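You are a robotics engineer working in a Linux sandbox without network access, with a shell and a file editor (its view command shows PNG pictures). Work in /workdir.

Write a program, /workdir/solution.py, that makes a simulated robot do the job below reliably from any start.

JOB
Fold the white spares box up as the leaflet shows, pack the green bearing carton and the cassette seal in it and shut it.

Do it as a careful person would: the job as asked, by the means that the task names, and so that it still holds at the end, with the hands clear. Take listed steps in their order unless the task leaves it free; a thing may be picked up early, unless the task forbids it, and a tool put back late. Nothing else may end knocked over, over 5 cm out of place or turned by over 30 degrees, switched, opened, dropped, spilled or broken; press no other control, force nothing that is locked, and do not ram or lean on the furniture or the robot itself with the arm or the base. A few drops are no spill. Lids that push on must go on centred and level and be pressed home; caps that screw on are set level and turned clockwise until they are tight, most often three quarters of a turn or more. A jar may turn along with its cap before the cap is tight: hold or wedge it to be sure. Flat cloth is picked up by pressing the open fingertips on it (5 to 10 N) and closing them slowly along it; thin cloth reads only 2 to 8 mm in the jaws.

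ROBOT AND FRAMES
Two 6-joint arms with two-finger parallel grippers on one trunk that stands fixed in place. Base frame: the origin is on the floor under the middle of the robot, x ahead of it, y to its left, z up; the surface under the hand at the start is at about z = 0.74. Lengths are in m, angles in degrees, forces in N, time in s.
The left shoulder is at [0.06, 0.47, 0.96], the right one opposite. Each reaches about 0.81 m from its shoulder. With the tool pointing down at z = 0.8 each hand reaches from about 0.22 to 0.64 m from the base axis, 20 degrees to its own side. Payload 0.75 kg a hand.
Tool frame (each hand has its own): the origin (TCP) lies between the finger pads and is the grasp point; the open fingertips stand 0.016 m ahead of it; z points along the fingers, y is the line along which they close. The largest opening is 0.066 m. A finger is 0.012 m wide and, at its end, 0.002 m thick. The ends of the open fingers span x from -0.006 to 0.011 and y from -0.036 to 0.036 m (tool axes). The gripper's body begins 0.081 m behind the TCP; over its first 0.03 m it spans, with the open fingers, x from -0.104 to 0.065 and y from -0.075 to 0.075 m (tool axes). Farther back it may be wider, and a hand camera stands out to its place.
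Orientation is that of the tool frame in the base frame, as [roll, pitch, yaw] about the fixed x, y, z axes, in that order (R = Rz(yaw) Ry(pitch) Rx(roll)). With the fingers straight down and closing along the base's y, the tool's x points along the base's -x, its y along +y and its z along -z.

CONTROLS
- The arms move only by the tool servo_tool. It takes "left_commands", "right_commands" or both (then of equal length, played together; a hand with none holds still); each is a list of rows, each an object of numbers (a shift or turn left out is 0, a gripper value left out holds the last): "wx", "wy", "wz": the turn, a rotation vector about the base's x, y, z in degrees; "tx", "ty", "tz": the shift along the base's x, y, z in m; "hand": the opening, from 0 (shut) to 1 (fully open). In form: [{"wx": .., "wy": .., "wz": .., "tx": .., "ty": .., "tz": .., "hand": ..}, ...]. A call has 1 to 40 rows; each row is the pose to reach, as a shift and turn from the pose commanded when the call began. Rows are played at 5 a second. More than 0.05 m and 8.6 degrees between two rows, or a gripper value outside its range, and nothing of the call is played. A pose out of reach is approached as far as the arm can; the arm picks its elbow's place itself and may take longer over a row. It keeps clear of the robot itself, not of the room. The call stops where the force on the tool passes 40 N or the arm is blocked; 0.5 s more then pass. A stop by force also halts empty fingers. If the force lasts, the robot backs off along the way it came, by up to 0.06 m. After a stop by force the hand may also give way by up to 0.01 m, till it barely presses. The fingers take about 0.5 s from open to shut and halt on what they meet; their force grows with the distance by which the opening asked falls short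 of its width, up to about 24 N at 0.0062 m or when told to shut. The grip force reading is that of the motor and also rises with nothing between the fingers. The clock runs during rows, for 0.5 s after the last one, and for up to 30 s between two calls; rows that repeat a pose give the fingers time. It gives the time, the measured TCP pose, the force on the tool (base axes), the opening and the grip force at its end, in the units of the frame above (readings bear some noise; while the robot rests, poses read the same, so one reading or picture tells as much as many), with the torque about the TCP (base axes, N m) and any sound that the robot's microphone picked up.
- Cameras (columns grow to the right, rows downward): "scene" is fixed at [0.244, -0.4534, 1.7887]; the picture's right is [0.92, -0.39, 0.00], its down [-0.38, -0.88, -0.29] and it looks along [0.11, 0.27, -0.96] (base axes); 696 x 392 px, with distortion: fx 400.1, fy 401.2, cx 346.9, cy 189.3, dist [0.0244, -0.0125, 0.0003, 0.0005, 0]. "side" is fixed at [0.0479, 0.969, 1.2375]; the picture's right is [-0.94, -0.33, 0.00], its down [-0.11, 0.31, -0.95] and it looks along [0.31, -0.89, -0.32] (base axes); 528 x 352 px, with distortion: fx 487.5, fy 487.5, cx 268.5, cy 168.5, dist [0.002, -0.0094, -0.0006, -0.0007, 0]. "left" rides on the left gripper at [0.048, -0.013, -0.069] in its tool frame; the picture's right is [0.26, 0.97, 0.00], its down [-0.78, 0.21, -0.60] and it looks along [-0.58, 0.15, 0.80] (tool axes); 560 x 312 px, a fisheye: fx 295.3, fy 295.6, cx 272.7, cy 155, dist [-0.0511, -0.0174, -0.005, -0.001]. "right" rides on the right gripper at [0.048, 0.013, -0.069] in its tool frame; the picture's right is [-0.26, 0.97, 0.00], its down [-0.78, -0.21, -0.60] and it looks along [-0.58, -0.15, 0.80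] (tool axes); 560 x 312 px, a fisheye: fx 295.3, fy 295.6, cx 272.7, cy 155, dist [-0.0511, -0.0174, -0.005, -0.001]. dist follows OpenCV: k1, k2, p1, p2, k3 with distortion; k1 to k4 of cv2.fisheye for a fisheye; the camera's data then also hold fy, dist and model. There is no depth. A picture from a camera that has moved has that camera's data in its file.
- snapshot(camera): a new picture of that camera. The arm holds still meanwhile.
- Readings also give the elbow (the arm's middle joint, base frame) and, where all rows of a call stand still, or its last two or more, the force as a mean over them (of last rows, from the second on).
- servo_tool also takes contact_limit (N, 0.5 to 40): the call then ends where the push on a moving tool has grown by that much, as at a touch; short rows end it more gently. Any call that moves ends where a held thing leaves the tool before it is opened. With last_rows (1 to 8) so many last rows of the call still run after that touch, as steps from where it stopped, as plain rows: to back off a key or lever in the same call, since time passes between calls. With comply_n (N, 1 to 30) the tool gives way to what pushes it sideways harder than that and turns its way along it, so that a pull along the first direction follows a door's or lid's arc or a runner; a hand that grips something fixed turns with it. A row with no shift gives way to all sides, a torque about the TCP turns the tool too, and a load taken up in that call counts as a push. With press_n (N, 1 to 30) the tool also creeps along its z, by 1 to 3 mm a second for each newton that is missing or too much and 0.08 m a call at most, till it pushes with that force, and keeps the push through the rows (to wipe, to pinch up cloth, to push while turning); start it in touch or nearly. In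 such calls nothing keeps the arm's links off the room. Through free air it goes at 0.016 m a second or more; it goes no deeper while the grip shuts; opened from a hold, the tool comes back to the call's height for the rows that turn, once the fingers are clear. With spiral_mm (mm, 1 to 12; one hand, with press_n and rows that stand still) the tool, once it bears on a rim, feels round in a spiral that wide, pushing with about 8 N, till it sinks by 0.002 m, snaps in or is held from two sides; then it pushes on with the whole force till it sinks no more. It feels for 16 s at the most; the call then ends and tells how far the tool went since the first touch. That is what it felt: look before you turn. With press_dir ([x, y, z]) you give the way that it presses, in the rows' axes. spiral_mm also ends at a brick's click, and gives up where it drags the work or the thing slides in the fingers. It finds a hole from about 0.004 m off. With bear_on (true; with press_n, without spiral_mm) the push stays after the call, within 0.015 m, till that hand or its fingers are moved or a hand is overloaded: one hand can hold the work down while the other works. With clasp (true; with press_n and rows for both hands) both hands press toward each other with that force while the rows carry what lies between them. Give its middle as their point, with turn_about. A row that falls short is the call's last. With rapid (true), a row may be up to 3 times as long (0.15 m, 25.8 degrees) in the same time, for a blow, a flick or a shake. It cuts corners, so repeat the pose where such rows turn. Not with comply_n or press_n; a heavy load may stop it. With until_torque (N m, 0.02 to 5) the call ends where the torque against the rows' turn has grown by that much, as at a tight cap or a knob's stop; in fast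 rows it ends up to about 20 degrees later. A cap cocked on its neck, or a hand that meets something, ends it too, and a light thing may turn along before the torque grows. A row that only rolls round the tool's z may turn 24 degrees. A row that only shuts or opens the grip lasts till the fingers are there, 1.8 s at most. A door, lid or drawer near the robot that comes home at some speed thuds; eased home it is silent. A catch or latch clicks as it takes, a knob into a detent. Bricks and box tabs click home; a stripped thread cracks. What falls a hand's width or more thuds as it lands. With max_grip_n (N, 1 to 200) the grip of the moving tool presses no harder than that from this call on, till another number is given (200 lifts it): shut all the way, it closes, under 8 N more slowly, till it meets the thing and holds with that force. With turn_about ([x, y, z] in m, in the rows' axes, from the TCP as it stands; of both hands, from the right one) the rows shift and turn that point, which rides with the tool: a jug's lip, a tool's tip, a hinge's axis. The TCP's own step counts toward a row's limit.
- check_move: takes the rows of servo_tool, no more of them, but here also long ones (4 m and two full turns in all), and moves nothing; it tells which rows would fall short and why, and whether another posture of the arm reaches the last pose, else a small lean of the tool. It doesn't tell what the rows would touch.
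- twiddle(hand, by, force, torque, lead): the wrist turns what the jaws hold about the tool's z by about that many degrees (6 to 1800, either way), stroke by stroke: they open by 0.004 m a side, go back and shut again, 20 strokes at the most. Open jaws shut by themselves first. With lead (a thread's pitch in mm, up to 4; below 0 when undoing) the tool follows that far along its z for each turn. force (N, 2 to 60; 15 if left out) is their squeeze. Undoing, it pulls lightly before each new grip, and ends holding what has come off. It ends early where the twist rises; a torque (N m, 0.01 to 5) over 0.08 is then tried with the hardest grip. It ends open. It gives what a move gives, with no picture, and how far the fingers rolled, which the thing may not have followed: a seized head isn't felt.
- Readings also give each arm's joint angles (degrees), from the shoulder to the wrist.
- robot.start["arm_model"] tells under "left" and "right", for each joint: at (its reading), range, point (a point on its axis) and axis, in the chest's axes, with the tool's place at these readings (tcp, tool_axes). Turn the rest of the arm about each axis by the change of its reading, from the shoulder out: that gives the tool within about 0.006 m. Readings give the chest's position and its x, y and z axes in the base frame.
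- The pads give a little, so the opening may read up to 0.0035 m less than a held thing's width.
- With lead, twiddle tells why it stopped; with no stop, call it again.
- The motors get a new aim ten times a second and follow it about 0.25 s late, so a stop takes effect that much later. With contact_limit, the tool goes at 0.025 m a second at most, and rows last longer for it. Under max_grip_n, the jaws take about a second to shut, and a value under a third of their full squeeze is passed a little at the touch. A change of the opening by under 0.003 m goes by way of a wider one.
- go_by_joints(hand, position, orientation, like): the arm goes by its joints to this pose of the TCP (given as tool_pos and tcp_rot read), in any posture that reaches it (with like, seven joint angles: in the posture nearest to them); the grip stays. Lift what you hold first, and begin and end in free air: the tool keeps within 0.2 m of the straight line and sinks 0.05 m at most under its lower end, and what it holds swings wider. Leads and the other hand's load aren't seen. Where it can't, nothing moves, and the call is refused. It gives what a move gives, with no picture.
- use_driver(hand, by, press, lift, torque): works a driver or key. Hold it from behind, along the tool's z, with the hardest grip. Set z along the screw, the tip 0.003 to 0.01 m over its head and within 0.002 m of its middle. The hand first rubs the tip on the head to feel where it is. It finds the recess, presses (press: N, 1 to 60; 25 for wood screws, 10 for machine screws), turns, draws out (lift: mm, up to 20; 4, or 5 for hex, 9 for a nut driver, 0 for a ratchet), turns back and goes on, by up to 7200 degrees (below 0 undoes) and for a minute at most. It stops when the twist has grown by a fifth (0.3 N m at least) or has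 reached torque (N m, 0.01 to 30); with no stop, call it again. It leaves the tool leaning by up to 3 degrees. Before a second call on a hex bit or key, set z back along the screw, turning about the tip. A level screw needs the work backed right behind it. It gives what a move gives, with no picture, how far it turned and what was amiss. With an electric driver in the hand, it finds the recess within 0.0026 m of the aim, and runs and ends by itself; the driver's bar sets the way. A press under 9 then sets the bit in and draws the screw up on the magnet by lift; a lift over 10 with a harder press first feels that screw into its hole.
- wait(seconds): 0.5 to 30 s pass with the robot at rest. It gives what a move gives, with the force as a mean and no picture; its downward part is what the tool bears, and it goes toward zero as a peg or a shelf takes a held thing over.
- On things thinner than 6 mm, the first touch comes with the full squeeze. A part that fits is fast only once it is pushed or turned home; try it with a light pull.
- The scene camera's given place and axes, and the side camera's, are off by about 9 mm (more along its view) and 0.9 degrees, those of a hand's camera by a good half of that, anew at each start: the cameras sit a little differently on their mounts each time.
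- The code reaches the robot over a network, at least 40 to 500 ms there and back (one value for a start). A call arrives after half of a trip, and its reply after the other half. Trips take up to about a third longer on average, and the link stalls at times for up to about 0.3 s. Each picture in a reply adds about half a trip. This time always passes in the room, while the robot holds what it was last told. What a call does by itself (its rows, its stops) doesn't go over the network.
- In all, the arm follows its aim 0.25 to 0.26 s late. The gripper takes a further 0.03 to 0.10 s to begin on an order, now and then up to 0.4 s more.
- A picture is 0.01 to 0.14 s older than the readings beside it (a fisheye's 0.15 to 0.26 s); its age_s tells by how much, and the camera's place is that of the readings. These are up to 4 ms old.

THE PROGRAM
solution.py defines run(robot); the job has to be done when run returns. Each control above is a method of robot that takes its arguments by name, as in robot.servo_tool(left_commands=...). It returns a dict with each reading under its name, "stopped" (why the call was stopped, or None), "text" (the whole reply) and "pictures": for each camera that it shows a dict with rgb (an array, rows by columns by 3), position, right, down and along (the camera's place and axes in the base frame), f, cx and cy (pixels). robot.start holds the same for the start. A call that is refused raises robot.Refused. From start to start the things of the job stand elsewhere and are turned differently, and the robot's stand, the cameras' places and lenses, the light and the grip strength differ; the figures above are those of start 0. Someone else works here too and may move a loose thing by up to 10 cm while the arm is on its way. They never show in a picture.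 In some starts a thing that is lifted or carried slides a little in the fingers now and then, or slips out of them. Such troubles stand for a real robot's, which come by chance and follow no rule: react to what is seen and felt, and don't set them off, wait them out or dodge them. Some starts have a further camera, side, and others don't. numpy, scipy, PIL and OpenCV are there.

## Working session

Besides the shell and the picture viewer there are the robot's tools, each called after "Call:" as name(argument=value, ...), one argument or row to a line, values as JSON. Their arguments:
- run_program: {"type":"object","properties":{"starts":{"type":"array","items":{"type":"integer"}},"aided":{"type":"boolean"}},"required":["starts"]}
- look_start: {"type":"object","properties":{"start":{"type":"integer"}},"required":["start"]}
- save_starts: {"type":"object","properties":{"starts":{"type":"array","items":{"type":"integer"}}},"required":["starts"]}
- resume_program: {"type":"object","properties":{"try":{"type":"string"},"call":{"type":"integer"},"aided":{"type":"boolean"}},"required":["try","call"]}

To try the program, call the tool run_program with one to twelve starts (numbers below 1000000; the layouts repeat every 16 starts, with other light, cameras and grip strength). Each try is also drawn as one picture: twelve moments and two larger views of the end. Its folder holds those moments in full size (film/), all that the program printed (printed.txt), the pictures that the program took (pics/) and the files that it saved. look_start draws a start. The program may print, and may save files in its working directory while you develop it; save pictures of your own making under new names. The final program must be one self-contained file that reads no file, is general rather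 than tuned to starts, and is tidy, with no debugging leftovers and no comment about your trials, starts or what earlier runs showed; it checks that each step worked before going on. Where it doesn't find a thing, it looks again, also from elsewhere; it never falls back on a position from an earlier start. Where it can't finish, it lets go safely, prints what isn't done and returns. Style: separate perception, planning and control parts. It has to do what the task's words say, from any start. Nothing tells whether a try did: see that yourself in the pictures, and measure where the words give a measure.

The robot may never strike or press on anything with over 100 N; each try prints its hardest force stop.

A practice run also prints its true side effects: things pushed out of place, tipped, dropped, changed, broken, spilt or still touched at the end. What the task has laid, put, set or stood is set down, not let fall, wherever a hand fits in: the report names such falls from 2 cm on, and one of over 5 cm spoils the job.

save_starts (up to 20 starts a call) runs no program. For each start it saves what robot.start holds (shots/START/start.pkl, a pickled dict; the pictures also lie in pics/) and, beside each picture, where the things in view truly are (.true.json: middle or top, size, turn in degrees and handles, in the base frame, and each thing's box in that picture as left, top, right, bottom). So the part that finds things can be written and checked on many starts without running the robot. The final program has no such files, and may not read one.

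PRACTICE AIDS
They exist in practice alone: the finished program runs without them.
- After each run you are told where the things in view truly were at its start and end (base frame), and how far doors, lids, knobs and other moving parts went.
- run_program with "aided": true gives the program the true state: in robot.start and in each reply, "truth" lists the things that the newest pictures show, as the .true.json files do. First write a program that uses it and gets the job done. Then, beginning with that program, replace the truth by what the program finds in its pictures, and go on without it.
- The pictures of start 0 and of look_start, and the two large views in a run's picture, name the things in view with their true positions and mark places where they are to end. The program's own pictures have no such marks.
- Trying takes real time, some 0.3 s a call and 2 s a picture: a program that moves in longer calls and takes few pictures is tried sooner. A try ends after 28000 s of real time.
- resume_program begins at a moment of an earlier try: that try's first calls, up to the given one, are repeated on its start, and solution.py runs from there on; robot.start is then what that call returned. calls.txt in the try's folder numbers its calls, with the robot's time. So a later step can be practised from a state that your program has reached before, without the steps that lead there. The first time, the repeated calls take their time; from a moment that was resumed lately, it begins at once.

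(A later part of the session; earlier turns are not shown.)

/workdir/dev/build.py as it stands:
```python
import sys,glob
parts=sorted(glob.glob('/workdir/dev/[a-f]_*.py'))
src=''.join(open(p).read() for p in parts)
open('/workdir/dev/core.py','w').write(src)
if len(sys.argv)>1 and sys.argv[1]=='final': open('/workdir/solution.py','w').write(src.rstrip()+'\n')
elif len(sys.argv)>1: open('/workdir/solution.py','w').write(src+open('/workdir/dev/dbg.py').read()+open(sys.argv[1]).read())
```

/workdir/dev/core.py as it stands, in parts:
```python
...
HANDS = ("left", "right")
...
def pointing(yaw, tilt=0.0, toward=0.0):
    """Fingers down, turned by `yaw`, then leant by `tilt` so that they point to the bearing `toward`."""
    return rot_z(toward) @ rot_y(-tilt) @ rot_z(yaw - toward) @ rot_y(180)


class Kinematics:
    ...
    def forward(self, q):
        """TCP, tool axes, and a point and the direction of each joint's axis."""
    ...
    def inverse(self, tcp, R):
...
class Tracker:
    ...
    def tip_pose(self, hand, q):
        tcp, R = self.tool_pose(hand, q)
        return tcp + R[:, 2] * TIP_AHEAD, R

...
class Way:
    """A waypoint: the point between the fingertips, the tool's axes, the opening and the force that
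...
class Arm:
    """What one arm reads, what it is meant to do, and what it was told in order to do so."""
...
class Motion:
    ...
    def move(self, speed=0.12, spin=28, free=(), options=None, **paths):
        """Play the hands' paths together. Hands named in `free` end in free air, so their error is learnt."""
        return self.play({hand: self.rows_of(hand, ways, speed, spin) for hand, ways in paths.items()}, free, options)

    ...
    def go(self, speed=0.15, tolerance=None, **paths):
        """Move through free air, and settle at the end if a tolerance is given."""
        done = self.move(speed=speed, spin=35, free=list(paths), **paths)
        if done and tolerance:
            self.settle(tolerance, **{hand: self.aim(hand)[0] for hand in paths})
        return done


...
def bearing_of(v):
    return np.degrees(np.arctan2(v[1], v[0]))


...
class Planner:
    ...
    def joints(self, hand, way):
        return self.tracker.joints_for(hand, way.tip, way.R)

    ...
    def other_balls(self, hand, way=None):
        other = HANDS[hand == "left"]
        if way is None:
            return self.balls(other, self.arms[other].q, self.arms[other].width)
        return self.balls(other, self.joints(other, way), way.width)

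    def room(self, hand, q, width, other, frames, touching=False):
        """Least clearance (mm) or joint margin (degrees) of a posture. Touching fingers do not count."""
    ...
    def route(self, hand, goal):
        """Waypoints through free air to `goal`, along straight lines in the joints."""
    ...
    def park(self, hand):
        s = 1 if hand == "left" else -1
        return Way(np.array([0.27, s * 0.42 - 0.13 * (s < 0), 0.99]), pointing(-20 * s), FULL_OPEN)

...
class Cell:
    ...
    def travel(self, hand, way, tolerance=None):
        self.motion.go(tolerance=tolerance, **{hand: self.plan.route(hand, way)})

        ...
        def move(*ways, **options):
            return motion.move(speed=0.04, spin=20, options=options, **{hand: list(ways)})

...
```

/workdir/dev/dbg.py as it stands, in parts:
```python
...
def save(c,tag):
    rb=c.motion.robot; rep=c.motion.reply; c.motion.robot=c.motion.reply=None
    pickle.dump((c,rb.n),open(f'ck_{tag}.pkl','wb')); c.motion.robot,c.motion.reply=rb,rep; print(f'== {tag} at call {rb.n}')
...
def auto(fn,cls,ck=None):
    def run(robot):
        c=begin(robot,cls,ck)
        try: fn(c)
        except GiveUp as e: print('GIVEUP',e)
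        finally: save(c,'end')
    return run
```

Call:
resume_program(
  try="036_start11",
  call=277,
  aided=true,
)

```text
start 11: the program ran to its end; ended at 785 s after 46 calls; force stops 0; side effects: spares box is still touched; picture: runs/037_start11/film.png
truly, at the start (base frame, m): white spares box middle [0.476, -0.253, 0.741], turned 171.0 degrees; green bearing carton middle [0.411, 0.088, 0.754], turned -12.0 degrees; white spares box inside top [0.475, -0.254, 0.743], turned 171.0 degrees; cassette seal middle [0.436, 0.18, 0.752], turned 165.0 degrees; white spares box back wall middle [0.455, -0.378, 0.741], turned to -0.0 degrees (shut 90.0, open 0.0); white spares box right side middle [0.356, -0.233, 0.741], turned to 0.0 degrees (shut 90.0, open 0.0); white spares box right back ear middle [0.335, -0.357, 0.741], turned to 0.0 degrees (shut 90.0, open 0.0); white spares box left side middle [0.596, -0.273, 0.741], turned to 0.0 degrees (shut 90.0, open 0.0); white spares box left back ear middle [0.575, -0.397, 0.741], turned to 0.0 degrees (shut 90.0, open 0.0); white spares box lid middle [0.435, -0.498, 0.741], turned to 0.0 degrees (shut 90.0, open 0.0); white spares box front wall middle [0.496, -0.128, 0.741], turned to -0.0 degrees (shut 90.0, open 0.0); blue order tray middle [0.423, 0.134, 0.746], turned -15.0 degrees; white spares box right lid wing middle [0.324, -0.483, 0.741], turned to 0.0 degrees (shut 90.0, open 0.0); white spares box right front ear middle [0.377, -0.107, 0.741], turned to -0.0 degrees (shut 90.0, open 0.0); white spares box wall top middle [0.501, -0.1, 0.741], turned to -0.0 degrees (shut 90.0, open 0.0); white spares box left lid wing middle [0.545, -0.519, 0.741], turned to 0.0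 degrees (shut 90.0, open 0.0)
truly, at the end (base frame, m): white spares box middle [0.387, -0.133, 0.741], turned -164.0 degrees; green bearing carton middle [0.411, 0.088, 0.754], turned -12.0 degrees; white spares box inside top [0.387, -0.134, 0.743], turned -164.0 degrees; cassette seal middle [0.436, 0.18, 0.752], turned 165.0 degrees; white spares box inner wall middle [0.361, -0.041, 0.769], turned to 103.0 degrees (shut 90.0, open 0.0); white spares box front wall middle [0.359, -0.035, 0.767], turned to 89.6 degrees (shut 90.0, open 0.0); white spares box wall top middle [0.36, -0.038, 0.792], turned to 75.9 degrees (shut 90.0, open 0.0); white spares box right side middle [0.293, -0.159, 0.767], turned to 88.6 degrees (shut 90.0, open 0.0); white spares box left side middle [0.48, -0.106, 0.767], turned to 88.4 degrees (shut 90.0, open 0.0); white spares box lid flap middle [0.459, -0.388, 0.925], turned to 57.6 degrees (shut 90.0, open 0.0); white spares box right back ear middle [0.348, -0.248, 0.767], turned to 84.6 degrees (shut 90.0, open 0.0); white spares box back wall middle [0.421, -0.253, 0.749], turned to 18.1 degrees (shut 90.0, open 0.0); white spares box left back ear middle [0.483, -0.214, 0.767], turned to 77.1 degrees (shut 90.0, open 0.0); white spares box lid middle [0.444, -0.335, 0.831], turned to 32.2 degrees (shut 90.0, open 0.0); white spares box left lid wing middle [0.537, -0.297, 0.846], turned to 66.4 degrees (shut 90.0, open 0.0); white spares box right lid wing middle [0.345, -0.351, 0.846], turned to 67.3 degrees (shut 90.0, open 0.0)
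truly, parts that move: white spares box back wall turns from 90 (shut) to 0 (open) degrees: -0 at the start, -0 to 83.5 on the way, 18.1 at the end; white spares box right side turns from 90 (shut) to 0 (open) degrees: 0 at the start, 0 to 88.9 on the way, 88.6 at the end; white spares box right back ear turns from 90 (shut) to 0 (open) degrees: 0 at the start, 0 to 89.1 on the way, 84.6 at the end; white spares box left side turns from 90 (shut) to 0 (open) degrees: 0 at the start, 0 to 88.9 on the way, 88.4 at the end; white spares box left back ear turns from 90 (shut) to 0 (open) degrees: 0 at the start, 0 to 89 on the way, 77.1 at the end; white spares box lid turns from 90 (shut) to 0 (open) degrees: 0 at the start, 0 to 83.7 on the way, 32.2 at the end; white spares box front wall turns from 90 (shut) to 0 (open) degrees: -0 at the start, -0 to 89.6 on the way, 89.6 at the end; white spares box right lid wing turns from 90 (shut) to 0 (open) degrees: 0 at the start, 0 to 117.1 on the way, 67.3 at the end
 choose right room 12 tip [-131. -223.  218.] tilt 30 to 47 bracket -9 (0.0s)
306 grip | r [-115.1 -206.5  173. ] e[-3.1 -3.6  3. ] F[2. 0. 3.] w2 back=33 far=88 fbe=83 fw=66 front=90 inner=103 lid=33 near=89 nbe=85 rim=76 [385 -133 741 13 0]
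307 bend | r [-103.3 -126.6  204. ] e[ 6.  -4.5  6.6] F[-10.  -8.  -4.] w2 back=61 far=88 fbe=87 fw=66 front=90 inner=103 lid=27 near=89 nbe=87 nw=26 rim=76 [388 -132 742 15 0]
308 bend | r [ -88.3 -117.3  205.6] e[ 8.9 -4.5  7.8] F[-8. -6. -7.] w2 back=61 far=88 fbe=87 fw=66 front=90 inner=103 lid=26 near=89 nbe=87 nw=71 rim=76 [388 -132 741 15 0]
309 bend | r [ -69.7 -122.4  206.4] e[11.7 -7.3  8.8] F[-6. -5. -7.] w3 back=61 far=88 fbe=87 fw=66 front=90 inner=103 lid=24 near=89 nbe=87 nw=116 rim=76 [388 -132 741 15 0]
311 open | r [ -92.6 -192.6  186.4] e[ 5.1 -7.   9. ] F[8. 4. 0.] w35 back=38 far=88 fbe=84 fw=66 front=90 inner=103 lid=29 near=89 nbe=85 nw=67 rim=76 [386 -133 741 14 0]
312 free | r [ -93.8 -201.   247.9] e[ 9.  -7.3  7.4] F[-0.  0. -4.] w35 back=38 far=88 fbe=84 front=90 inner=103 lid=29 near=89 nbe=85 nw=67 rim=76 [386 -133 741 14 0]
313 sync TRUE {'back': 37.6, 'far': 88.5, 'fbe': 84.0, 'front': 89.6, 'inner': 103.0, 'lid': 28.6, 'near': 88.7, 'nbe': 84.6, 'nw': 67.3, 'rim': 75.9} [ 0.386 -0.133  0.741 14.     0.   ]
== wings at call 313
    choose right room 12 tip [   0. -247.  270.] tilt 24 to 90 bracket -0 (0.0s)
317 grip | r [  -3.1 -223.8  221.5] e[-3.1  0.4  1.7] F[-0. -1.  3.] w2 back=37 far=88 fbe=84 fw=66 front=90 inner=103 lid=29 near=89 nbe=85 nw=67 rim=76 [386 -133 741 14 0]
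318 bend | r [   0.3 -225.1  220.3] e[0.3 4.8 4.4] F[-11.  -1.  -7.] w2 back=40 far=88 fbe=84 fw=66 flap=36 front=90 inner=103 lid=24 near=89 nbe=85 nw=67 rim=76 [387 -133 741 15 0]
319 bend | r [   1.1 -295.6  153.7] e[ 1.1  4.5 10.9] F[2. 3. 3.] w2 back=19 far=88 fbe=78 fw=66 flap=74 front=90 inner=103 lid=20 near=89 nbe=85 nw=67 rim=76 [386 -133 741 15 0]
320 bend | r [   1.9 -314.   116.4] e[ 1.9  3.1 14.9] F[2. 1. 1.] w2 back=10 far=88 fbe=76 fw=66 flap=102 front=90 inner=103 lid=19 near=89 nbe=85 nw=67 rim=76 [386 -133 741 15 0]
322 open | r [   9.7 -215.   230.6] e[ 9.7 -5.1 13.4] F[-6. -5. -2.] w35 back=18 far=88 fbe=77 fw=66 flap=58 front=90 inner=103 lid=32 near=89 nbe=85 nw=67 rim=76 [387 -133 741 16 0]
323 free | r [  20.  -181.8  283.6] e[12.7 -4.5 13.1] F[-7. -6. -2.] w35 back=18 far=88 fbe=77 fw=66 flap=58 front=90 inner=103 lid=32 near=89 nbe=85 nw=67 rim=76 [387 -133 741 16 0]
== end at call 323
```

```bash
cd /workdir; cat runs/037_start11/printed.txt | head -40
```

```text
    choose right room 12 tip [   0. -341.   58.] tilt 43 to 90 bracket -0 (0.0s)
281 up | r [   0.7 -335.1   92.5] e[ 0.7 -0.4 -1.2] F[ 7. -3. -5.] w37 far=89 fbe=76 front=90 inner=97 lid=23 near=89 nbe=84 rim=82 [377 -136 741 9 0]
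282 up | r [   4.1 -300.7  159.3] e[ 4.1 -1.3 -4.5] F[ 7. -2. -5.] w2 back=8 far=89 fbe=76 flap=3 front=90 inner=97 lid=37 near=89 nbe=84 rim=82 [377 -136 741 9 0]
283 up | r [  18.4 -158.1  249.6] e[18.3 -3.7 -2.4] F[-14.  -5. -10.] w2 back=20 far=88 fbe=77 flap=-6 front=90 inner=99 lid=64 near=89 nbe=84 rim=80 [383 -136 749 12 4]
284 up | r [ 22.7 -45.8 248.1] e[22.6 -2.2 -2.8] F[-16. -17. -10.] w3 back=27 far=88 fbe=80 flap=-10 front=90 inner=103 lid=84 near=89 nbe=84 rim=76 [389 -136 756 15 8]
285 up | r [ 20.2   1.8 235.9] e[20.2  8.4 -0.4] F[-16. -17.  -7.] w2 back=82 far=88 fbe=89 flap=-5 front=90 inner=103 lid=40 near=89 nbe=89 rim=76 [388 -133 743 14 1]
288 free | l [ 0.2 30.   3. ] e[ 7.6  3.8 -2.3] F[ 4. -3. 19.] w0 | r [  38.4 -240.9  281.9] e[20.1 -6.7  1.8] F[-0.  1. -4.] w40 back=37 far=88 fbe=84 front=90 inner=103 lid=30 near=89 nbe=85 rim=76 [384 -134 741 11 0]
289 sync TRUE {'back': 37.3, 'far': 88.4, 'fbe': 83.9, 'front': 89.6, 'inner': 102.9, 'lid': 29.6, 'near': 88.8, 'nbe': 84.6, 'rim': 76.0} [ 0.384 -0.134  0.741 11.     0.   ]
== back at call 289
    choose right room 12 tip [ 124. -222.  222.] tilt 25 to 114 bracket 5 (0.0s)
296 grip | r [ 123.1 -204.5  182.7] e[ 9.  -3.5 10.7] F[16.  3.  1.] w2 back=36 far=88 fbe=84 fw=2 front=90 inner=103 lid=32 near=89 nbe=85 rim=76 [384 -134 741 11 0]
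297 bend | r [ 124.7 -120.1  209. ] e[13.7  0.9 11.6] F[-21.  -9.  -9.] w3 back=58 far=88 fbe=87 fw=24 front=90 inner=103 lid=29 near=89 nbe=87 rim=76 [385 -133 741 13 0]
298 bend | r [ 109.4 -110.3  208.4] e[11.6  0.5 10.7] F[14. 11. -1.] w3 back=55 far=88 fbe=86 fw=68 front=90 inner=103 lid=32 near=89 nbe=87 rim=76 [386 -133 741 13 0]
299 bend | r [  87.5 -113.1  208. ] e[ 7.1  0.3 10.3] F[10.  7. -2.] w3 back=55 far=88 fbe=86 fw=114 front=90 inner=103 lid=32 near=89 nbe=86 rim=76 [386 -133 741 13 0]
301 open | r [ 104.8 -188.9  185.8] e[ 6.4 -7.   5.8] F[14.  3.  1.] w35 back=35 far=88 fbe=84 fw=66 front=90 inner=103 lid=32 near=89 nbe=85 rim=76 [385 -133 741 13 0]
302 free | r [ 118.8 -205.3  260.5] e[10.3 -5.  21. ] F[-14.  -2.  -5.] w35 back=35 far=88 fbe=84 fw=66 front=90 inner=103 lid=32 near=89 nbe=85 rim=76 [385 -133 741 13 0]
303 sync TRUE {'back': 35.0, 'far': 88.5, 'fbe': 83.5, 'fw': 66.4, 'front': 89.6, 'inner': 103.0, 'lid': 31.6, 'near': 88.7, 'nbe': 84.6, 'rim': 76.0} [ 0.385 -0.133  0.741 13.     0.   ]
    choose right room 12 tip [-131. -223.  218.] tilt 30 to 47 bracket -9 (0.0s)
306 grip | r [-115.1 -206.5  173. ] e[-3.1 -3.6  3. ] F[2. 0. 3.] w2 back=33 far=88 fbe=83 fw=66 front=90 inner=103 lid=33 near=89 nbe=85 rim=76 [385 -133 741 13 0]
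307 bend | r [-103.3 -126.6  204. ] e[ 6.  -4.5  6.6] F[-10.  -8.  -4.] w2 back=61 far=88 fbe=87 fw=66 front=90 inner=103 lid=27 near=89 nbe=87 nw=26 rim=76 [388 -132 742 15 0]
308 bend | r [ -88.3 -117.3  205.6] e[ 8.9 -4.5  7.8] F[-8. -6. -7.] w2 back=61 far=88 fbe=87 fw=66 front=90 inner=103 lid=26 near=89 nbe=87 nw=71 rim=76 [388 -132 741 15 0]
309 bend | r [ -69.7 -122.4  206.4] e[11.7 -7.3  8.8] F[-6. -5. -7.] w3 back=61 far=88 fbe=87 fw=66 front=90 inner=103 lid=24 near=89 nbe=87 nw=116 rim=76 [388 -132 741 15 0]
311 open | r [ -92.6 -192.6  186.4] e[ 5.1 -7.   9. ] F[8. 4. 0.] w35 back=38 far=88 fbe=84 fw=66 front=90 inner=103 lid=29 near=89 nbe=85 nw=67 rim=76 [386 -133 741 14 0]
312 free | r [ -93.8 -201.   247.9] e[ 9.  -7.3  7.4] F[-0.  0. -4.] w35 back=38 far=88 fbe=84 front=90 inner=103 lid=29 near=89 nbe=85 nw=67 rim=76 [386 -133 741 14 0]
313 sync TRUE {'back': 37.6, 'far': 88.5, 'fbe': 84.0, 'front': 89.6, 'inner': 103.0, 'lid': 28.6, 'near': 88.7, 'nbe': 84.6, 'nw': 67.3, 'rim': 75.9} [ 0.386 -0.133  0.741 14.     0.   ]
== wings at call 313
    choose right room 12 tip [   0. -247.  270.] tilt 24 to 90 bracket -0 (0.0s)
317 grip | r [  -3.1 -223.8  221.5] e[-3.1  0.4  1.7] F[-0. -1.  3.] w2 back=37 far=88 fbe=84 fw=66 front=90 inner=103 lid=29 near=89 nbe=85 nw=67 rim=76 [386 -133 741 14 0]
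318 bend | r [   0.3 -225.1  220.3] e[0.3 4.8 4.4] F[-11.  -1.  -7.] w2 back=40 far=88 fbe=84 fw=66 flap=36 front=90 inner=103 lid=24 near=89 nbe=85 nw=67 rim=76 [387 -133 741 15 0]
319 bend | r [   1.1 -295.6  153.7] e[ 1.1  4.5 10.9] F[2. 3. 3.] w2 back=19 far=88 fbe=78 fw=66 flap=74 front=90 inner=103 lid=20 near=89 nbe=85 nw=67 rim=76 [386 -133 741 15 0]
320 bend | r [   1.9 -314.   116.4] e[ 1.9  3.1 14.9] F[2. 1. 1.] w2 back=10 far=88 fbe=76 fw=66 flap=102 front=90 inner=103 lid=19 near=89 nbe=85 nw=67 rim=76 [386 -133 741 15 0]
322 open | r [   9.7 -215.   230.6] e[ 9.7 -5.1 13.4] F[-6. -5. -2.] w35 back=18 far=88 fbe=77 fw=66 flap=58 front=90 inner=103 lid=32 near=89 nbe=85 nw=67 rim=76 [387 -133 741 16 0]
323 free | r [  20.  -181.8  283.6] e[12.7 -4.5 13.1] F[-7. -6. -2.] w35 back=18 far=88 fbe=77 fw=66 flap=58 front=90 inner=103 lid=32 near=89 nbe=85 nw=67 rim=76 [387 -133 741 16 0]
== end at call 323
```

View /workdir/runs/037_start11/film.png

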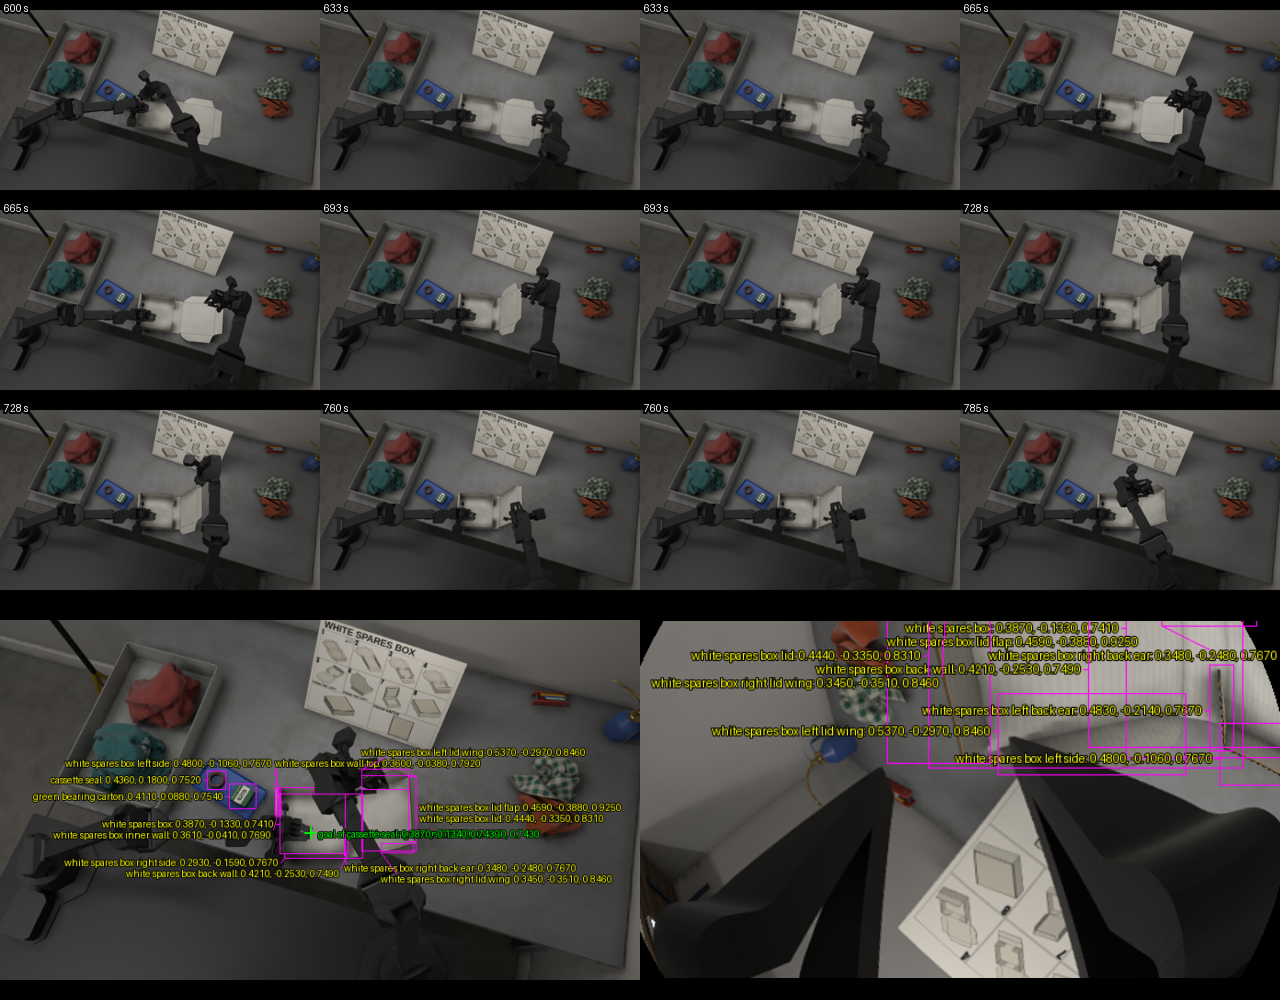

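```bash
cd /workdir; cat > tmp/x.py <<'EOF'
def main(c):
    plan,m=c.plan,c.motion
    m.go(**{h:[plan.park(h)] for h in HANDS})
    c.tracker.x[[0,1,5]]=[.45,-.15,0]
    rng=np.random.default_rng(int(abs(m.robot.start['left_tool_pos'][0])*1e4)); D=[]
    for h in HANDS:
        arm=c.arms[h]; n=0
        while n<90:
            tip=np.array([rng.uniform(.27,.58),rng.uniform(-.2,.25) if h=='left' else rng.uniform(-.55,0),rng.choice([rng.uniform(.80,.84),rng.uniform(.8,1.03)])])
            away=bearing_of(tip-arm.kin.shoulder)
            way=Way(tip,pointing(away+rng.uniform(-140,140),rng.uniform(0,48),away+rng.uniform(-150,150)),rng.choice([0,.066]))
            q=plan.joints(h,way)
            if plan.room(h,q,.066,plan.other_balls(h),{})<14 or np.abs(q-arm.aim)[3:].max()>130: continue
            try: R=plan.route(h,way)
            except GiveUp: continue
            for k in range(2):
                arm.bias[:]=0; before=arm.q.copy()
                if k: 
                    q2=q+rng.choice([-1,1],6)*rng.uniform(.2,2.5,6)*[.6,.6,.6,1.5,1,1.5]
                    R=[Way(*c.tracker.tip_pose(h,q2))]
                else: 
                    before=plan.joints(h,R[-2]) if len(R)>1 else before
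                m.move(speed=.15 if k==0 else .05,spin=35,**{h:R})
                D.append((h=='left',k,*arm.kin.inverse(*arm.told),*arm.q,*before,*arm.aim,arm.width))
            n+=1
        c.travel(h,plan.park(h))
    np.save('sag.npy',np.array(D,float))
run=auto(main,Cell)
EOF
python dev/build.py tmp/x.py
```

```text
(no output)
```

Call:
run_program(
  starts=[11,1,7],
)

```text
start 11: the program ran to its end; ended at 1008 s after 365 calls; force stops 0; side effects: none; picture: runs/038_start11/film.png
truly, at the start (base frame, m): white spares box middle [0.476, -0.253, 0.741], turned 171.0 degrees; green bearing carton middle [0.411, 0.088, 0.754], turned -12.0 degrees; white spares box inside top [0.475, -0.254, 0.743], turned 171.0 degrees; cassette seal middle [0.436, 0.18, 0.752], turned 165.0 degrees; white spares box back wall middle [0.455, -0.378, 0.741], turned to -0.0 degrees (shut 90.0, open 0.0); white spares box right side middle [0.356, -0.233, 0.741], turned to 0.0 degrees (shut 90.0, open 0.0); white spares box right back ear middle [0.335, -0.357, 0.741], turned to 0.0 degrees (shut 90.0, open 0.0); white spares box left side middle [0.596, -0.273, 0.741], turned to 0.0 degrees (shut 90.0, open 0.0); white spares box left back ear middle [0.575, -0.397, 0.741], turned to 0.0 degrees (shut 90.0, open 0.0); white spares box lid middle [0.435, -0.498, 0.741], turned to 0.0 degrees (shut 90.0, open 0.0); white spares box front wall middle [0.496, -0.128, 0.741], turned to -0.0 degrees (shut 90.0, open 0.0); blue order tray middle [0.423, 0.134, 0.746], turned -15.0 degrees; white spares box right lid wing middle [0.324, -0.483, 0.741], turned to 0.0 degrees (shut 90.0, open 0.0); white spares box right front ear middle [0.377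, -0.107, 0.741], turned to -0.0 degrees (shut 90.0, open 0.0); white spares box wall top middle [0.501, -0.1, 0.741], turned to -0.0 degrees (shut 90.0, open 0.0); white spares box left lid wing middle [0.545, -0.519, 0.741], turned to 0.0 degrees (shut 90.0, open 0.0)
truly, at the end (base frame, m): white spares box middle [0.476, -0.253, 0.741], turned 171.0 degrees; green bearing carton middle [0.411, 0.088, 0.754], turned -12.0 degrees; white spares box inside top [0.475, -0.254, 0.743], turned 171.0 degrees; cassette seal middle [0.436, 0.18, 0.752], turned 165.0 degrees; teal t-shirt middle [0.425, 0.454, 0.794], its own corners (two of the hem, then the upper outer ends) [[0.485, 0.461, 0.746], [0.474, 0.487, 0.745], [0.506, 0.455, 0.759], [0.463, 0.55, 0.782]], the middle of its top edge [0.405, 0.504, 0.848], 10% lying open; white spares box right lid wing middle [0.324, -0.483, 0.741], turned to 0.0 degrees (shut 90.0, open 0.0); white spares box lid flap middle [0.416, -0.613, 0.741], turned to 0.0 degrees (shut 90.0, open 0.0); white spares box lid middle [0.435, -0.498, 0.741], turned to 0.0 degrees (shut 90.0, open 0.0); white spares box right back ear middle [0.335, -0.357, 0.741], turned to 0.0 degrees (shut 90.0, open 0.0); grey laundry tote middle [0.532, 0.442, 0.782], turned -180.0 degrees; white spares box back wall middle [0.455, -0.378, 0.741], turned to -0.0 degrees (shut 90.0, open 0.0); white spares box left lid wing middle [0.545, -0.519, 0.741], turned to 0.0 degrees (shut 90.0, open 0.0); blue order tray middle [0.423, 0.134, 0.746], turned -15.0 degrees; white spares box right side middle [0.356, -0.233, 0.741], turned to 0.0 degrees (shut 90.0, open 0.0); red t-shirt middle [0.643, 0.433, 0.796], its own corners (two of the hem, then the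 upper outer ends) [[0.703, 0.37, 0.745], [0.696, 0.418, 0.746], [0.645, 0.552, 0.745], [0.739, 0.434, 0.745]], the middle of its top edge [0.636, 0.5, 0.817], 11% lying open; white spares box left back ear middle [0.575, -0.397, 0.741], turned to 0.0 degrees (shut 90.0, open 0.0)
truly, parts that move: white spares box back wall turns from 90 (shut) to 0 (open) degrees: -0 at the start, -0 to -0 on the way, -0 at the end; white spares box right side turns from 90 (shut) to 0 (open) degrees: 0 at the start, 0 to 0 on the way, 0 at the end; white spares box right back ear turns from 90 (shut) to 0 (open) degrees: 0 at the start, 0 to 0 on the way, 0 at the end; white spares box left side turns from 90 (shut) to 0 (open) degrees: 0 at the start, 0 to 0 on the way, 0 at the end; white spares box left back ear turns from 90 (shut) to 0 (open) degrees: 0 at the start, 0 to 0 on the way, 0 at the end; white spares box lid turns from 90 (shut) to 0 (open) degrees: 0 at the start, 0 to 0 on the way, 0 at the end; white spares box front wall turns from 90 (shut) to 0 (open) degrees: -0 at the start, -0 to -0 on the way, -0 at the end; white spares box right lid wing turns from 90 (shut) to 0 (open) degrees: 0 at the start, 0 to 0 on the way, 0 at the end
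== end at call 365

start 1: the program ran to its end; ended at 1003 s after 364 calls; force stops 0; side effects: none; picture: runs/038_start1/film.png
truly, at the start (base frame, m): white spares box middle [0.394, -0.088, 0.741], turned 171.0 degrees; green bearing carton middle [0.385, 0.269, 0.754], turned -137.0 degrees; white spares box inside top [0.394, -0.09, 0.743], turned 171.0 degrees; cassette seal middle [0.446, 0.195, 0.752], turned 40.0 degrees; white spares box right side middle [0.274, -0.069, 0.741], turned to 0.0 degrees (shut 90.0, open 0.0); blue order tray middle [0.415, 0.232, 0.746], turned -140.0 degrees; white spares box back wall middle [0.374, -0.213, 0.741], turned to -0.0 degrees (shut 90.0, open 0.0); white spares box inner wall middle [0.422, 0.093, 0.741], turned to 0.0 degrees (shut 90.0, open 0.0); white spares box right back ear middle [0.255, -0.194, 0.741], turned to 0.0 degrees (shut 90.0, open 0.0); white spares box wall top middle [0.418, 0.065, 0.741], turned to -0.0 degrees (shut 90.0, open 0.0); white spares box front wall middle [0.414, 0.037, 0.741], turned to -0.0 degrees (shut 90.0, open 0.0); white spares box right front ear middle [0.294, 0.057, 0.741], turned to -0.0 degrees (shut 90.0, open 0.0); white spares box left side middle [0.514, -0.107, 0.741], turned to 0.0 degrees (shut 90.0, open 0.0); white spares box left back ear middle [0.495, -0.232, 0.741], turned to 0.0 degrees (shut 90.0, open 0.0); white spares box left front ear middle [0.534, 0.019, 0.741], turned to -0.0 degrees (shut 90.0, open 0.0); white spares box lid middle [0.356, -0.333, 0.741], turned to 0.0 degrees (shut 90.0, open 0.0)
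truly, at the end (base frame, m): white spares box middle [0.394, -0.088, 0.741], turned 171.0 degrees; green bearing carton middle [0.385, 0.269, 0.754], turned -137.0 degrees; white spares box inside top [0.394, -0.09, 0.743], turned 171.0 degrees; cassette seal middle [0.446, 0.195, 0.752], turned 40.0 degrees; white spares box lid flap middle [0.338, -0.449, 0.741], turned to 0.0 degrees (shut 90.0, open 0.0); teal t-shirt middle [0.422, 0.553, 0.794], its own corners (two of the hem, then the upper outer ends) [[0.482, 0.559, 0.746], [0.471, 0.585, 0.745], [0.503, 0.553, 0.758], [0.461, 0.648, 0.783]], the middle of its top edge [0.403, 0.602, 0.848], 10% lying open; white spares box right lid wing middle [0.245, -0.319, 0.741], turned to 0.0 degrees (shut 90.0, open 0.0); white spares box lid middle [0.356, -0.333, 0.741], turned to 0.0 degrees (shut 90.0, open 0.0); blue order tray middle [0.415, 0.232, 0.746], turned -140.0 degrees; grey laundry tote middle [0.53, 0.54, 0.782], turned -180.0 degrees; white spares box left lid wing middle [0.466, -0.354, 0.741], turned to 0.0 degrees (shut 90.0, open 0.0); white spares box back wall middle [0.374, -0.213, 0.741], turned to -0.0 degrees (shut 90.0, open 0.0); red t-shirt middle [0.64, 0.531, 0.796], its own corners (two of the hem, then the upper outer ends) [[0.701, 0.468, 0.745], [0.694, 0.516, 0.746], [0.643, 0.65, 0.745], [0.735, 0.531, 0.745]], the middle of its top edge [0.634, 0.599, 0.817], 12% lying open; white spares box right back ear middle [0.255, -0.194, 0.741], turned to 0.0 degrees (shut 90.0, open 0.0); white spares box inner wall middle [0.422, 0.093, 0.741], turned to 0.0 degrees (shut 90.0, open 0.0); orange cloth middle [0.611, -0.698, 0.758], its own corners [[0.596, -0.715, 0.741], [0.55, -0.639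, 0.741], [0.631, -0.608, 0.741], [0.65, -0.773, 0.741]], 26% lying open
truly, parts that move: white spares box right side turns from 90 (shut) to 0 (open) degrees: 0 at the start, 0 to 0 on the way, 0 at the end; white spares box back wall turns from 90 (shut) to 0 (open) degrees: -0 at the start, -0 to -0 on the way, -0 at the end; white spares box inner wall turns from 90 (shut) to 0 (open) degrees: 0 at the start, 0 to 0 on the way, 0 at the end; white spares box right back ear turns from 90 (shut) to 0 (open) degrees: 0 at the start, 0 to 0 on the way, 0 at the end; white spares box wall top turns from 90 (shut) to 0 (open) degrees: -0 at the start, -0 to -0 on the way, -0 at the end; white spares box front wall turns from 90 (shut) to 0 (open) degrees: -0 at the start, -0 to -0 on the way, -0 at the end; white spares box right front ear turns from 90 (shut) to 0 (open) degrees: -0 at the start, -0 to -0 on the way, -0 at the end; white spares box left side turns from 90 (shut) to 0 (open) degrees: 0 at the start, 0 to 0 on the way, 0 at the end
== end at call 364

start 7: the program ran to its end; ended at 1101 s after 365 calls; force stops 0; side effects: none; picture: runs/038_start7/film.png
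truly, at the start (base frame, m): white spares box middle [0.389, -0.094, 0.741], turned 180.0 degrees; green bearing carton middle [0.58, 0.174, 0.754], turned 51.0 degrees; white spares box inside top [0.389, -0.096, 0.743], turned 180.0 degrees; cassette seal middle [0.509, 0.238, 0.752], turned -132.0 degrees; teal t-shirt middle [0.423, 0.552, 0.794], its own corners (two of the hem, then the upper outer ends) [[0.483, 0.559, 0.746], [0.472, 0.585, 0.745], [0.504, 0.553, 0.758], [0.461, 0.648, 0.783]], the middle of its top edge [0.403, 0.602, 0.848], 10% lying open; white spares box right side middle [0.267, -0.093, 0.741], turned to 0.0 degrees (shut 90.0, open 0.0); white spares box right back ear middle [0.267, -0.219, 0.741], turned to 0.0 degrees (shut 90.0, open 0.0); white spares box back wall middle [0.388, -0.221, 0.741], turned to -0.0 degrees (shut 90.0, open 0.0); white spares box right front ear middle [0.269, 0.034, 0.741], turned to -0.0 degrees (shut 90.0, open 0.0); white spares box front wall middle [0.39, 0.033, 0.741], turned to -0.0 degrees (shut 90.0, open 0.0); white spares box left side middle [0.511, -0.095, 0.741], turned to 0.0 degrees (shut 90.0, open 0.0); white spares box left back ear middle [0.51, -0.221, 0.741], turned to 0.0 degrees (shut 90.0, open 0.0); white spares box right lid wing middle [0.275, -0.345, 0.741], turned to 0.0 degrees (shut 90.0, open 0.0); white spares box lid middle [0.387, -0.342, 0.741], turned to 0.0 degrees (shut 90.0, open 0.0); grey laundry tote middle [0.53, 0.54, 0.782], turned 180.0 degrees; white spares box wall top middle [0.39, 0.061, 0.741], turned to -0.0 degrees (shut 90.0, open 0.0)
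truly, at the end (base frame, m): white spares box middle [0.389, -0.094, 0.741], turned 180.0 degrees; green bearing carton middle [0.58, 0.174, 0.754], turned 51.0 degrees; white spares box inside top [0.389, -0.096, 0.743], turned 180.0 degrees; cassette seal middle [0.509, 0.238, 0.752], turned -132.0 degrees; teal t-shirt middle [0.423, 0.552, 0.794], its own corners (two of the hem, then the upper outer ends) [[0.483, 0.559, 0.746], [0.472, 0.585, 0.745], [0.504, 0.553, 0.758], [0.461, 0.648, 0.783]], the middle of its top edge [0.403, 0.602, 0.848], 10% lying open; white spares box lid flap middle [0.386, -0.459, 0.741], turned to 0.0 degrees (shut 90.0, open 0.0); white spares box right lid wing middle [0.275, -0.345, 0.741], turned to 0.0 degrees (shut 90.0, open 0.0); white spares box lid middle [0.387, -0.342, 0.741], turned to 0.0 degrees (shut 90.0, open 0.0); grey laundry tote middle [0.53, 0.54, 0.782], turned 180.0 degrees; white spares box left lid wing middle [0.499, -0.347, 0.741], turned to 0.0 degrees (shut 90.0, open 0.0); white spares box right back ear middle [0.267, -0.219, 0.741], turned to 0.0 degrees (shut 90.0, open 0.0); blue order tray middle [0.545, 0.206, 0.746], turned 48.0 degrees; red t-shirt middle [0.64, 0.531, 0.796], its own corners (two of the hem, then the upper outer ends) [[0.701, 0.468, 0.745], [0.694, 0.515, 0.746], [0.643, 0.65, 0.745], [0.736, 0.531, 0.745]], the middle of its top edge [0.634, 0.598, 0.817], 12% lying open; white spares box inner wall middle [0.391, 0.089, 0.741], turned to 0.0 degrees (shut 90.0, open 0.0); white spares box back wall middle [0.388, -0.221, 0.741], turned to -0.0 degrees (shut 90.0, open 0.0); orange cloth middle [0.611, -0.698, 0.758], its own corners [[0.595, -0.716, 0.741], [0.55, -0.639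, 0.741], [0.63, -0.608, 0.741], [0.65, -0.773, 0.741]], 26% lying open
truly, parts that move: white spares box right side turns from 90 (shut) to 0 (open) degrees: 0 at the start, 0 to 0 on the way, 0 at the end; white spares box right back ear turns from 90 (shut) to 0 (open) degrees: 0 at the start, 0 to 0 on the way, 0 at the end; white spares box back wall turns from 90 (shut) to 0 (open) degrees: -0 at the start, -0 to -0 on the way, -0 at the end; white spares box right front ear turns from 90 (shut) to 0 (open) degrees: -0 at the start, -0 to -0 on the way, -0 at the end; white spares box front wall turns from 90 (shut) to 0 (open) degrees: -0 at the start, -0 to -0 on the way, -0 at the end; white spares box left side turns from 90 (shut) to 0 (open) degrees: 0 at the start, 0 to 0 on the way, 0 at the end; white spares box left back ear turns from 90 (shut) to 0 (open) degrees: 0 at the start, 0 to 0 on the way, 0 at the end; white spares box right lid wing turns from 90 (shut) to 0 (open) degrees: 0 at the start, 0 to 0 on the way, 0 at the end
== end at call 365
```

```bash
cd /workdir; cat > tmp/sagfit.py <<'EOF'
import sys,pickle,numpy as np
sys.path.insert(0,'dev')
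from core import *
np.set_printoptions(precision=3,suppress=True,linewidth=170)
st=pickle.load(open('shots/11/start.pkl','rb')); arms={h:Arm(h,st) for h in HANDS}
def feats(kin,q):
    tcp,R,P,A=kin.forward(q)
    lev=lambda v: -np.cross(A,v)[:,2]          # torque per unit weight at offset v from each joint
    up=P[2]-P[0]; fo=P[3]-P[2]
    f=np.zeros((5,6))
    f[0,1]=lev(up)[1]; f[1,1:3]=lev(fo)[1:3]
    f[2]=lev(R[:,2]*.1); f[3]=lev(R[:,0]*.1); f[4]=lev(R[:,1]*.1)
    return f
for s in (11,1,7):
    D=np.load(f'runs/038_start{s}/sag.npy')
    for hi,h in ((1,'left'),(0,'right')):
        d=D[D[:,0]==hi]; kin=arms[h].kin
        k=d[:,1]; qc,qm,qb,qa=d[:,2:8],d[:,8:14],d[:,14:20],d[:,20:26]
        e=qm-qc; F=np.array([feats(kin,q) for q in qm]); sg=np.sign(qa-qb)
        print(s,h,'present rms',(qm-qa).std(0),'mean',(qm-qa).mean(0),'tip',np.std([kin.forward(a)[0]-kin.forward(b)[0] for a,b in zip(qm,qa)],0)*1e3)
        for j in range(6):
            ok=(np.abs(qa-qb)[:,j]>.3)
            cols=[i for i in range(5) if np.abs(F[:,i,j]).max()>1e-3]
            X=np.c_[F[:,cols,j],np.ones(len(e)),-sg[:,j]]
            w=np.linalg.lstsq(X[ok],e[ok,j],rcond=None)[0]; load=np.abs(X[:,:len(cols)]@w[:len(cols)])
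            X=np.c_[X,-sg[:,j]*load]; w=np.linalg.lstsq(X[ok],e[ok,j],rcond=None)[0]; r=(e[:,j]-X@w)
            print('   j',j,cols,w,'rms',r[ok&(k==0)].std().round(3),r[ok&(k==1)].std().round(3))
EOF
python tmp/sagfit.py
```

```text
11 left present rms [0.155 0.233 0.388 0.382 0.412 0.412] mean [-0.047  0.277  0.18   0.163 -0.398 -0.072] tip [0.792 0.857 1.03 ]
   j 0 [] [-0.051  0.081  0.   ] rms 0.149 0.128
   j 1 [0, 1, 2, 3, 4] [ 2.705 -0.918  0.976 -1.328 -1.32   0.951  0.752  0.237] rms 0.139 0.243
   j 2 [1, 2, 3, 4] [ 4.665  0.386  2.421  2.634 -0.513  0.614 -0.139] rms 0.212 0.284
   j 3 [2, 3, 4] [ 3.654 -4.19  -3.398  0.031  0.25  -0.07 ] rms 0.232 0.274
   j 4 [2, 3, 4] [ 1.579 -3.473 -3.929 -0.427  0.254 -0.025] rms 0.205 0.228
   j 5 [3, 4] [ 4.398 -1.207 -0.112  0.207  0.231] rms 0.366 0.379
11 right present rms [0.141 0.224 0.304 0.341 0.308 0.388] mean [-0.     0.254  0.083 -0.053 -0.207  0.034] tip [0.695 0.717 0.917]
   j 0 [] [0.004 0.14  0.   ] rms 0.156 0.13
   j 1 [0, 1, 2, 3, 4] [ 2.809  0.944  2.33  -1.662  0.521  0.373  0.369  0.476] rms 0.158 0.264
   j 2 [1, 2, 3, 4] [ 3.467  0.83   3.01  -0.73  -0.228  0.36   0.116] rms 0.185 0.24
   j 3 [2, 3, 4] [ 3.208 -4.135  1.012 -0.016  0.149  0.213] rms 0.233 0.242
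   j 4 [2, 3, 4] [ 2.334 -4.359  1.566 -0.329  0.223  0.062] rms 0.182 0.181
   j 5 [3, 4] [ 2.237 -1.382  0.036  0.218 -0.152] rms 0.398 0.321
1 left present rms [0.164 0.27  0.406 0.428 0.415 0.434] mean [-0.123  0.266  0.052  0.213 -0.264 -0.184] tip [0.962 0.985 1.463]
   j 0 [] [-0.123  0.142  0.   ] rms 0.184 0.153
   j 1 [0, 1, 2, 3, 4] [ 3.786 -1.565  2.324 -1.499 -1.667  0.879  0.751  0.146] rms 0.178 0.267
   j 2 [1, 2, 3, 4] [ 4.144 -0.099  0.827  3.47  -0.602  0.351  0.084] rms 0.263 0.303
   j 3 [2, 3, 4] [ 4.279 -3.851 -4.922  0.     0.322 -0.216] rms 0.27 0.279
   j 4 [2, 3, 4] [ 3.14  -2.128 -4.741 -0.25   0.243 -0.   ] rms 0.22 0.222
   j 5 [3, 4] [ 3.396  0.52  -0.161  0.205 -0.162] rms 0.409 0.408
1 right present rms [0.16  0.254 0.359 0.368 0.381 0.425] mean [-0.018  0.217  0.226 -0.145 -0.37   0.119] tip [1.088 0.981 1.242]
   j 0 [] [-0.022  0.15   0.   ] rms 0.171 0.154
   j 1 [0, 1, 2, 3, 4] [ 2.513 -1.857 -0.026 -0.996  1.938  1.149  0.767 -0.333] rms 0.196 0.268
   j 2 [1, 2, 3, 4] [ 5.145  1.641  1.232 -2.367 -0.595  0.196  0.148] rms 0.242 0.282
   j 3 [2, 3, 4] [ 1.495 -2.561  3.633 -0.022  0.143  0.265] rms 0.258 0.26
   j 4 [2, 3, 4] [-2.413 -1.842  3.803 -0.411  0.222  0.134] rms 0.231 0.26
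   j 5 [3, 4] [4.191 2.488 0.119 0.186 0.178] rms 0.37 0.412
7 left present rms [0.143 0.264 0.442 0.353 0.406 0.361] mean [-0.031  0.251  0.037 -0.104 -0.172 -0.037] tip [0.878 0.89  1.299]
   j 0 [] [-0.035  0.146  0.   ] rms 0.145 0.149
   j 1 [0, 1, 2, 3, 4] [ 3.194 -2.087  1.004 -1.457  1.571  1.114  0.834 -0.091] rms 0.184 0.201
   j 2 [1, 2, 3, 4] [ 4.833 -0.264  3.239 -2.577 -0.648  0.411  0.027] rms 0.309 0.31
   j 3 [2, 3, 4] [ 4.558 -3.686  3.    -0.008  0.21  -0.01 ] rms 0.233 0.174
   j 4 [2, 3, 4] [ 2.148 -3.807  3.502 -0.292  0.215  0.005] rms 0.249 0.202
   j 5 [3, 4] [ 2.332 -0.161 -0.034  0.21   0.23 ] rms 0.353 0.337
7 right present rms [0.161 0.262 0.378 0.305 0.384 0.351] mean [ 0.072  0.183  0.161 -0.179 -0.236  0.108] tip [0.984 0.938 0.999]
   j 0 [] [0.077 0.076 0.   ] rms 0.151 0.139
   j 1 [0, 1, 2, 3, 4] [ 2.852 -2.154  1.736 -1.315  1.689  1.104  0.819 -0.319] rms 0.199 0.234
   j 2 [1, 2, 3, 4] [ 5.091  1.703  2.027 -2.691 -0.594  0.274  0.16 ] rms 0.255 0.29
   j 3 [2, 3, 4] [ 3.437 -2.691  2.69  -0.071  0.226 -0.032] rms 0.254 0.229
   j 4 [2, 3, 4] [ 0.037 -3.226  3.55  -0.376  0.148  0.195] rms 0.236 0.231
   j 5 [3, 4] [ 2.5   -0.334  0.092  0.217 -0.488] rms 0.315 0.329
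```

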